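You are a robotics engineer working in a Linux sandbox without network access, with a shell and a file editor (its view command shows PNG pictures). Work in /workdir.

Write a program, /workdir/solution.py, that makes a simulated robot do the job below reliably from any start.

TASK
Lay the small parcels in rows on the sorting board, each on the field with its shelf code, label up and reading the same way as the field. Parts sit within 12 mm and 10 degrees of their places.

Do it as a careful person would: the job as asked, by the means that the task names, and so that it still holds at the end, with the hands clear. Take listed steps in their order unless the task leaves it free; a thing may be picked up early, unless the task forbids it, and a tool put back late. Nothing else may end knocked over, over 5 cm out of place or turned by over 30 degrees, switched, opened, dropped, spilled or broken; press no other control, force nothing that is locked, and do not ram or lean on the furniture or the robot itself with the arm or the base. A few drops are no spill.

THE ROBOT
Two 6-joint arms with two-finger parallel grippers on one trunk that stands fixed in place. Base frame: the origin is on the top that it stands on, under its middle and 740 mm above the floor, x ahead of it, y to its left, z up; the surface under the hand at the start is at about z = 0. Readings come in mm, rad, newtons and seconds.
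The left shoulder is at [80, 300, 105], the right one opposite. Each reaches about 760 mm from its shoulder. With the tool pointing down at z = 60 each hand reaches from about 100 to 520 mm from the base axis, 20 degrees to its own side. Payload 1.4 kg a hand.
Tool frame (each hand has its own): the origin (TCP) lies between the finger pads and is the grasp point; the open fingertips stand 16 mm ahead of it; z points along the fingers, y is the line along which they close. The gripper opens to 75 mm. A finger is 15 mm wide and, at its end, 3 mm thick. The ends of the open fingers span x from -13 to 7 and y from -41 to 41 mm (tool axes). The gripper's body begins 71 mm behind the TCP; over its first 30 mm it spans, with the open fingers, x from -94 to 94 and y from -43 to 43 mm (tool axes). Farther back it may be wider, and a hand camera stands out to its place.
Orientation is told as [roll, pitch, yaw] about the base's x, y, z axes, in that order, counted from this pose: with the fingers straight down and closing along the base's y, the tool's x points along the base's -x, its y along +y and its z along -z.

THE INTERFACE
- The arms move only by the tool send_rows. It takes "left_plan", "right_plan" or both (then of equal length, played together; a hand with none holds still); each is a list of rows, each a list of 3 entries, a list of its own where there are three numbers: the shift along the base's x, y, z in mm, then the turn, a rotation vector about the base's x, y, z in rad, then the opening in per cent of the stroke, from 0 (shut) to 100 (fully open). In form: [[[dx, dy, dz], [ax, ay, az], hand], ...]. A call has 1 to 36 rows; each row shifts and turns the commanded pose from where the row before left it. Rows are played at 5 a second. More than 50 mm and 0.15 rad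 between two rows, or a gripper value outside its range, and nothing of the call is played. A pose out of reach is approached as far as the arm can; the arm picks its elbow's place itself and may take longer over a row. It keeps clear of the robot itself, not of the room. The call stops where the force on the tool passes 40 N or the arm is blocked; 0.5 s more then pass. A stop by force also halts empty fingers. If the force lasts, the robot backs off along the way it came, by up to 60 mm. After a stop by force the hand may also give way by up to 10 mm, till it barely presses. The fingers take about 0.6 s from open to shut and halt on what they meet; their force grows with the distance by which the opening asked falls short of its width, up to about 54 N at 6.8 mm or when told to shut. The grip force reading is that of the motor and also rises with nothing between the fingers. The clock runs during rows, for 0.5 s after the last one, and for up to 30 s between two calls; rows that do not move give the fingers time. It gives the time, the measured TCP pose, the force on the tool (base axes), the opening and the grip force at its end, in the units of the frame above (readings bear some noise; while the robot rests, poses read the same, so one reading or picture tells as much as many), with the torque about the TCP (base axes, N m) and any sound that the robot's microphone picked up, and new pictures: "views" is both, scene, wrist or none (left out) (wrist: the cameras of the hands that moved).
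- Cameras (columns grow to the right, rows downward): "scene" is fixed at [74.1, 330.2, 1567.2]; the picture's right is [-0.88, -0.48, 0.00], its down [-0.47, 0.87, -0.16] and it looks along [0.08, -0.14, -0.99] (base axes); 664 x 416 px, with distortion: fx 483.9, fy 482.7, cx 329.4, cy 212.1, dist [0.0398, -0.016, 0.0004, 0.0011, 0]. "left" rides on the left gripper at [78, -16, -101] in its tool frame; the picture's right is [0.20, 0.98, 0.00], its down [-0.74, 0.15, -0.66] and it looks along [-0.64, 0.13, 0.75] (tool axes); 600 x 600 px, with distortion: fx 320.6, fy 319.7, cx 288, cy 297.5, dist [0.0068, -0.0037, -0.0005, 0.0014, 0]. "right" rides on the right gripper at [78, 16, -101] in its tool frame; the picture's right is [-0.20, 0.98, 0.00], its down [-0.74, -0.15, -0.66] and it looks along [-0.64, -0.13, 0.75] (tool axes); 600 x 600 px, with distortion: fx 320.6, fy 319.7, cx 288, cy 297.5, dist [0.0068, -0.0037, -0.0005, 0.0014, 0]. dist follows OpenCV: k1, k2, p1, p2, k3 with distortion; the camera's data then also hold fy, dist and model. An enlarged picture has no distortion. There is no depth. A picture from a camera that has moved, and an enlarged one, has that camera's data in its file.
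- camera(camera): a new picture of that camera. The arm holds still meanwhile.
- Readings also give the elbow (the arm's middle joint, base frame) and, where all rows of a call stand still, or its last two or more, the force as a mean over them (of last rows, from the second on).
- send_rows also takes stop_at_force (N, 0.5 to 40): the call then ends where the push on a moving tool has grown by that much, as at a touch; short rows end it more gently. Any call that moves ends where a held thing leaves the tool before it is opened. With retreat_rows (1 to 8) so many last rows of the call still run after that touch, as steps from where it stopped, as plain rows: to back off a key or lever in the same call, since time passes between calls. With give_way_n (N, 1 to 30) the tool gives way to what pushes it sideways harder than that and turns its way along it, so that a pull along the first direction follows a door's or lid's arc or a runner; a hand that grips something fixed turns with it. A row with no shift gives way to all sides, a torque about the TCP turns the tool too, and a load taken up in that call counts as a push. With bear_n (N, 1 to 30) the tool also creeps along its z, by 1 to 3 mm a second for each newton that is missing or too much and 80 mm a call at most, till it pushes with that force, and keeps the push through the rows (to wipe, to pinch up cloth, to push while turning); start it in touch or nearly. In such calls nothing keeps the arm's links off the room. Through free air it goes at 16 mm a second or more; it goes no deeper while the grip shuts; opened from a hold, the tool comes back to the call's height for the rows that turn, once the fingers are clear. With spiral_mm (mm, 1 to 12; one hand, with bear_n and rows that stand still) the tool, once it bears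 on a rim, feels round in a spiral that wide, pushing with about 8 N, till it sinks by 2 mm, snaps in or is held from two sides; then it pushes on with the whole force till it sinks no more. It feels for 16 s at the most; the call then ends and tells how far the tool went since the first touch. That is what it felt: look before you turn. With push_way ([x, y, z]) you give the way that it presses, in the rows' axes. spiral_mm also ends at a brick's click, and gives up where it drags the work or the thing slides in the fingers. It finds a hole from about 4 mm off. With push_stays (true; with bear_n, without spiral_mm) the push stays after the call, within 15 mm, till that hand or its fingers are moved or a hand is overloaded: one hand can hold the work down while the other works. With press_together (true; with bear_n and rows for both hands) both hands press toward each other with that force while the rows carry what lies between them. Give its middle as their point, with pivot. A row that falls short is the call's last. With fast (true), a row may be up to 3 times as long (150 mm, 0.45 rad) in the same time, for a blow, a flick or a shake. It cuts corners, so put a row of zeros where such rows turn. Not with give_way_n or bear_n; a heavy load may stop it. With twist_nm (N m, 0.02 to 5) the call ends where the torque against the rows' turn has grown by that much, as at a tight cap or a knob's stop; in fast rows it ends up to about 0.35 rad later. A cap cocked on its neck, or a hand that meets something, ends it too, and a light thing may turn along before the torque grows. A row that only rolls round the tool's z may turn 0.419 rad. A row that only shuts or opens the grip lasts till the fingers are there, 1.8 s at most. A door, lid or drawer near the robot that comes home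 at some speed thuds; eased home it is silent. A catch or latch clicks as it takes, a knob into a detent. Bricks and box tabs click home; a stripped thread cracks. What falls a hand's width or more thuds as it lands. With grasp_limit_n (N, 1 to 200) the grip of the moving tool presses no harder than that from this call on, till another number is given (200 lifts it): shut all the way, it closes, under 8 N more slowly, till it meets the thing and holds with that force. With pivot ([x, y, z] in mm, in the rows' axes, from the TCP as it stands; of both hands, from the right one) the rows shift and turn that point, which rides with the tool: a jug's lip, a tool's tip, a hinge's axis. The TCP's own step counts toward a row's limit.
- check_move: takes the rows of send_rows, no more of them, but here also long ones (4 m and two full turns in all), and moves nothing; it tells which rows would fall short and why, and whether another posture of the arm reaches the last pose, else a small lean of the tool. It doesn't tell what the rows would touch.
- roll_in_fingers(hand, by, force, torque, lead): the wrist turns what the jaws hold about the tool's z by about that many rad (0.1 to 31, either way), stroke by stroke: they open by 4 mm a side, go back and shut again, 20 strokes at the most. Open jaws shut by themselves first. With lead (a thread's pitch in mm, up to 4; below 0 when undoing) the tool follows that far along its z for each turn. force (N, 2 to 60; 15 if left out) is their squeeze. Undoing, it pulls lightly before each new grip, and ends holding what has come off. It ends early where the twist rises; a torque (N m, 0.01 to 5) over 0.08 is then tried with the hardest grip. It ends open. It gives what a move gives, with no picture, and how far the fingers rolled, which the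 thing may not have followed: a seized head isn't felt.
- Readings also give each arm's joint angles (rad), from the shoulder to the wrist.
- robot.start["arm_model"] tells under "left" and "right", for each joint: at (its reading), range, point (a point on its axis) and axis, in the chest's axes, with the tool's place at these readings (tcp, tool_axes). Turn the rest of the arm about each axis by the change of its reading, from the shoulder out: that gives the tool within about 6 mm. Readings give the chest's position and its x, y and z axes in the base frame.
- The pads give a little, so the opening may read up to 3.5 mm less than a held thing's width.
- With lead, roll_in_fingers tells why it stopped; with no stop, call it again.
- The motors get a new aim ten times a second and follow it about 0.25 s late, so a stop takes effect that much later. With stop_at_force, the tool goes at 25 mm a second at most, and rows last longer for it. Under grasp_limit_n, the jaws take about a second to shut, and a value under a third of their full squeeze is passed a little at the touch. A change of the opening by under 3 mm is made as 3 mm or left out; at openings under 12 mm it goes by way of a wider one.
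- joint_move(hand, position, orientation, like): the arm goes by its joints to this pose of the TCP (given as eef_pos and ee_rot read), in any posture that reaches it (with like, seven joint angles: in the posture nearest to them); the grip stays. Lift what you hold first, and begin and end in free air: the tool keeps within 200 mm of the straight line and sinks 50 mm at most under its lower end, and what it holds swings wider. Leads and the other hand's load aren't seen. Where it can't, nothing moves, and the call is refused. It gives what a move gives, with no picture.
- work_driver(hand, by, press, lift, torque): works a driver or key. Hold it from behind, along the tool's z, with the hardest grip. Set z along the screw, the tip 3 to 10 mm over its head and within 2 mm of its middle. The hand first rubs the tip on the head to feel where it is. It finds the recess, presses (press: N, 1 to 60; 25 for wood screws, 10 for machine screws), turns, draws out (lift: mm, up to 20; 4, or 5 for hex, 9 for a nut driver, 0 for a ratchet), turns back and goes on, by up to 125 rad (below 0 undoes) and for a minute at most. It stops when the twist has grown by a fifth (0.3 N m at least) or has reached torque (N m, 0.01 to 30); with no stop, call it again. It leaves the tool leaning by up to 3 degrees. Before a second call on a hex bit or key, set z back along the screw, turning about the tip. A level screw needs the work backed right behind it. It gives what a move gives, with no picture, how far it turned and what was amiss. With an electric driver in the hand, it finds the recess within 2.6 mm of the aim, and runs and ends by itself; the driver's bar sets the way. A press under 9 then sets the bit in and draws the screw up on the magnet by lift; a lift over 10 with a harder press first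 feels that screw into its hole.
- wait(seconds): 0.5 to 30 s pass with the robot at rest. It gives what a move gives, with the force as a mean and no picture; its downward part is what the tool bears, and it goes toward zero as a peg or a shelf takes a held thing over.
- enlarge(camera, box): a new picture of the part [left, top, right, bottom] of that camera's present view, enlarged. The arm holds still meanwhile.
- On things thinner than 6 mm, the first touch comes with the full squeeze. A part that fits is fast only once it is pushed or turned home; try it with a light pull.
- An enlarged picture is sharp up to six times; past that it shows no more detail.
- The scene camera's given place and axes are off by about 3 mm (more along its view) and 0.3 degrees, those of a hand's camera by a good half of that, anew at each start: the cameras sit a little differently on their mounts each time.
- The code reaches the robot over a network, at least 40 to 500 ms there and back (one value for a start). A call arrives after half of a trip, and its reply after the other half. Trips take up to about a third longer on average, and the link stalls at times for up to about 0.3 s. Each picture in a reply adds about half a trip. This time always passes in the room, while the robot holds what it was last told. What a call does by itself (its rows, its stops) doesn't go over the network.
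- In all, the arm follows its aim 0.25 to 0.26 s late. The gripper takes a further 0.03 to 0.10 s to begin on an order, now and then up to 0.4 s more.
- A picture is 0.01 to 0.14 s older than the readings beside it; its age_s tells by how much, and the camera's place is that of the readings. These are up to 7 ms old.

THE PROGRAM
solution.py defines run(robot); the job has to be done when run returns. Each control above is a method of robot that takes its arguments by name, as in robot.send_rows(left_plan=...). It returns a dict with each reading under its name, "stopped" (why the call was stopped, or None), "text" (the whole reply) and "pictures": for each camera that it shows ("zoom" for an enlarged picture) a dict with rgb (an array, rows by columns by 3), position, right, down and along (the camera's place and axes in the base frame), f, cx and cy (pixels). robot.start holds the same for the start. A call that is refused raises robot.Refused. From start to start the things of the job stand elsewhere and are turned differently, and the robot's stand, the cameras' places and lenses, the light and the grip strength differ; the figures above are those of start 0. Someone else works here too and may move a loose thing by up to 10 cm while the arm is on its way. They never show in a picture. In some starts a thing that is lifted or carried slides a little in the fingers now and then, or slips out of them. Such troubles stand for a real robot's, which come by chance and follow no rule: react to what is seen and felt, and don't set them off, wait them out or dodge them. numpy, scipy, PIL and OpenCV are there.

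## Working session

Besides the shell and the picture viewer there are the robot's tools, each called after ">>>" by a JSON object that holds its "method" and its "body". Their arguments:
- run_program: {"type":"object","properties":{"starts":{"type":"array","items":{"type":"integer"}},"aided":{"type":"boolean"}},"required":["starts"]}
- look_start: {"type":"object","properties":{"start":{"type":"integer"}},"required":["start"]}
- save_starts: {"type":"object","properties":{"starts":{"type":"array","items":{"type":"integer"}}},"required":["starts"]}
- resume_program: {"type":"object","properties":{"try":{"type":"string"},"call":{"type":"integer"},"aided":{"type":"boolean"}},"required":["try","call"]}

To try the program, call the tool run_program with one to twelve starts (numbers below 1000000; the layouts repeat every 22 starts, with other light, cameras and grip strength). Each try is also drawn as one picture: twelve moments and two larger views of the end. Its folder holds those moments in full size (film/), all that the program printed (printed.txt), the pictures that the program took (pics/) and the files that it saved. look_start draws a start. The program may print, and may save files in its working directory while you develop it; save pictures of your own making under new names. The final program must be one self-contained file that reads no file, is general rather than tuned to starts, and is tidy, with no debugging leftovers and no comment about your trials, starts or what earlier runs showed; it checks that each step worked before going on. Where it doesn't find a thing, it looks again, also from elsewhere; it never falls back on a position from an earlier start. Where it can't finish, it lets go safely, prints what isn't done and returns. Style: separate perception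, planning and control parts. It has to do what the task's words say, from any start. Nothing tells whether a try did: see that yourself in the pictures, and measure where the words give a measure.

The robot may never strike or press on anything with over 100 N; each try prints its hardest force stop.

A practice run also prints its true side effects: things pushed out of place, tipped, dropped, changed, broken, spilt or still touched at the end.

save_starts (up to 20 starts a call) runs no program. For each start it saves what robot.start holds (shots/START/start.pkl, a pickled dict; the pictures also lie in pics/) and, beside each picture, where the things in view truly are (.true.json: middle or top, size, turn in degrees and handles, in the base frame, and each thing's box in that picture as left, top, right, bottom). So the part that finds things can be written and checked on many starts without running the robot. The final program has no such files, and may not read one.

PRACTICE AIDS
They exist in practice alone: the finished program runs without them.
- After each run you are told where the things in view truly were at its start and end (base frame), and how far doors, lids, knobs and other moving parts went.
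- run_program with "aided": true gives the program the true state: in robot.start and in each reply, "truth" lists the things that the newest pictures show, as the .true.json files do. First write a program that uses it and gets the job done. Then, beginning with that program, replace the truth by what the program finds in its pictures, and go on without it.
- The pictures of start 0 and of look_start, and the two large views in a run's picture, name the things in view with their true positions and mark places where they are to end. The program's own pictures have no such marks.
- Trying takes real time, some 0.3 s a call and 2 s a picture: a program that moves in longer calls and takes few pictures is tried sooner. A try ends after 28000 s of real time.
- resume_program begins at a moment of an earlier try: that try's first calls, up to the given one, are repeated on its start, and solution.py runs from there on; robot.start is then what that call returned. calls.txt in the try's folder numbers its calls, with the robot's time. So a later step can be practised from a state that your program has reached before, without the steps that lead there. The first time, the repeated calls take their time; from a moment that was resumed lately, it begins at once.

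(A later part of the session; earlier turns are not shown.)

View /workdir/tmp/end_026.png

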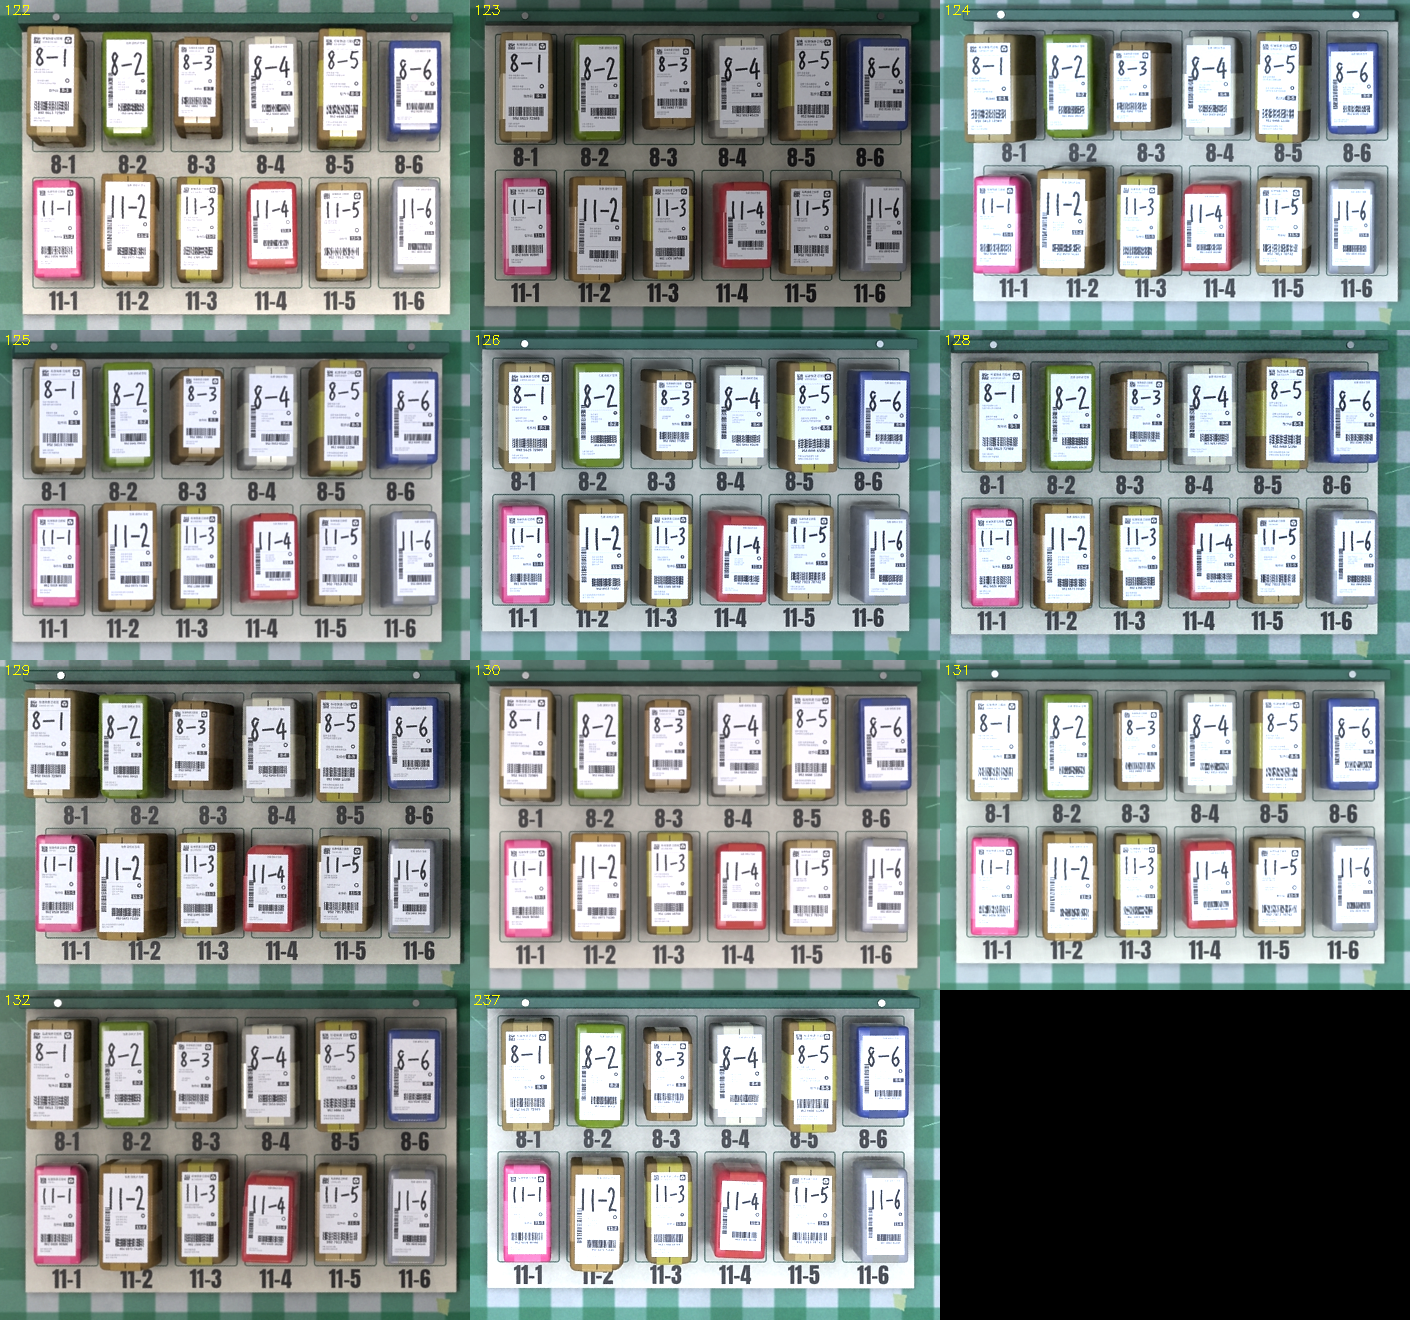

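View /workdir/tmp/end_027.png

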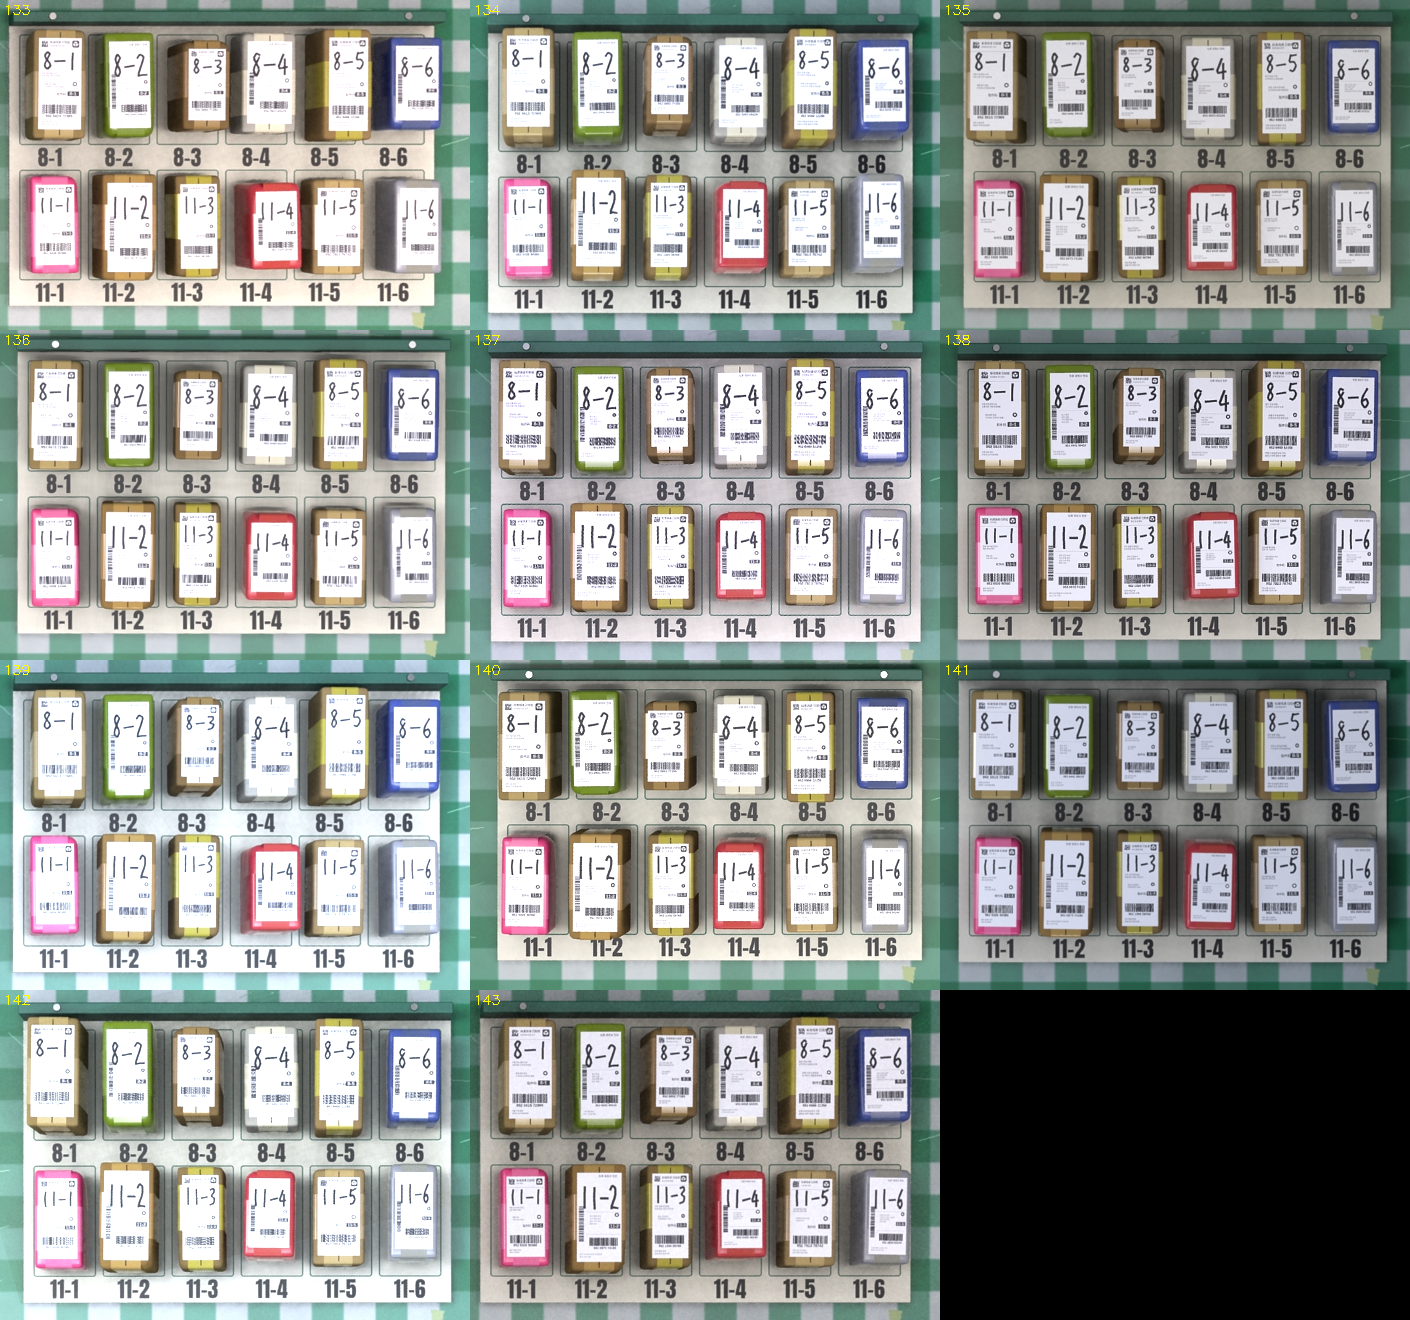

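View /workdir/runs/027_start141/film.png

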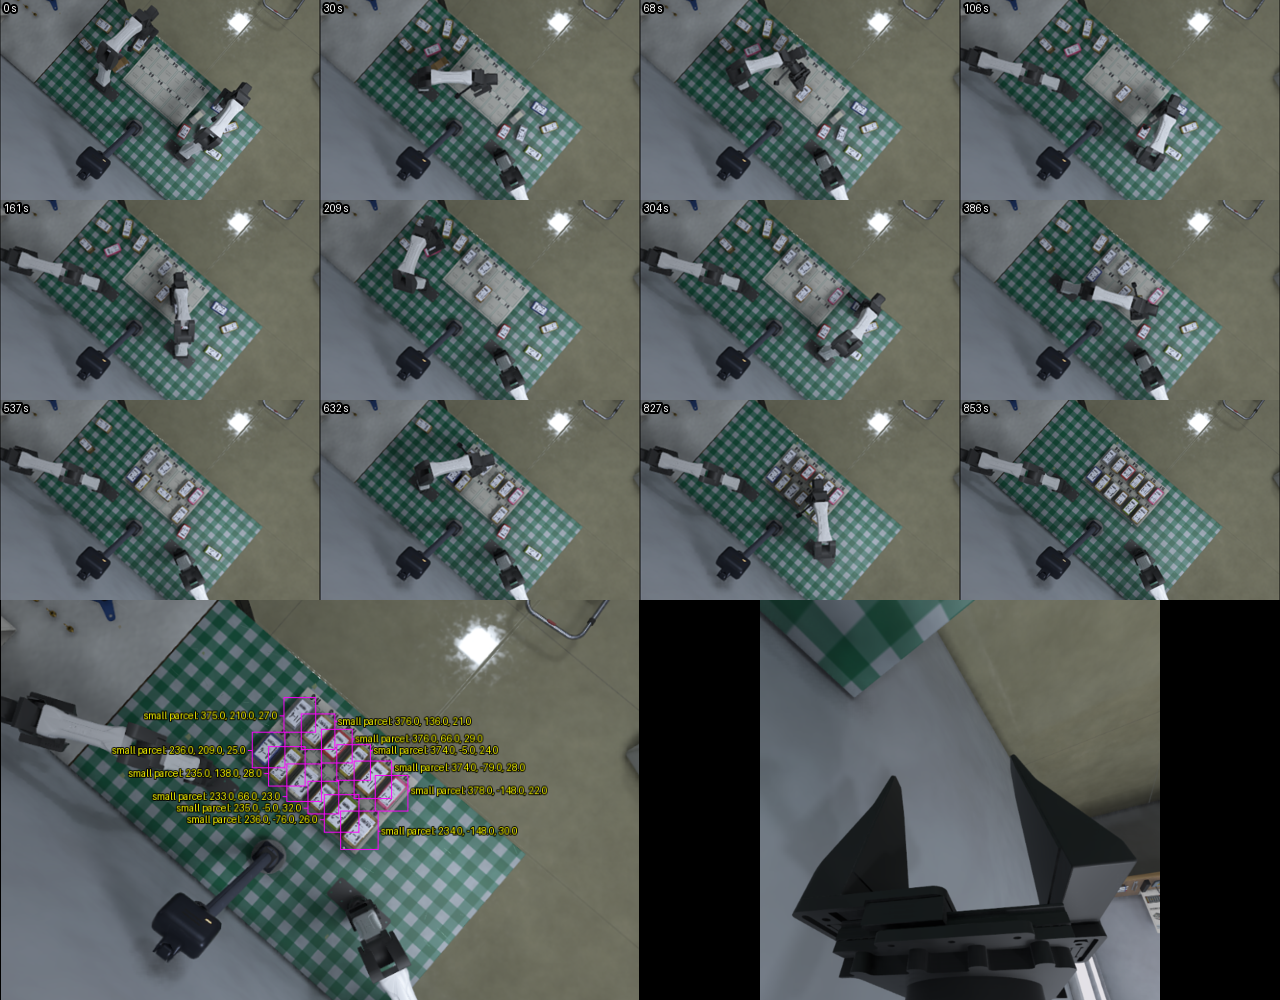

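```bash
cd /workdir && grep -h "Looking again" runs/026_start*/printed.txt runs/027_start*/printed.txt | sed -E 's/row [0-9]+ \((left|right) hand\)/row/; s/the (left|right) arm/arm/' | sort | uniq -c; echo "tries with a slip:"; grep -l "held thing left" runs/02[67]_start*/printed.txt | wc -l; grep -l "Every parcel" runs/02[67]_start*/printed.txt | wc -l
```

```text
      3 Looking again: a parcel has moved from under the hand.
      1 Looking again: a parcel isn't where it was expected.
      7 Looking again: arm didn't get through (stopped in row: the held thing left the tool; the commanded pose is now the measured one).
tries with a slip:
6
22
```

```bash
cd /workdir && cmp solution.py tmp/final_026.py && echo same && python -m py_compile solution.py && wc -l solution.py && grep -nE "open\(|truth|pickle|imwrite" solution.py | head
```

```text
same
2258 solution.py
```

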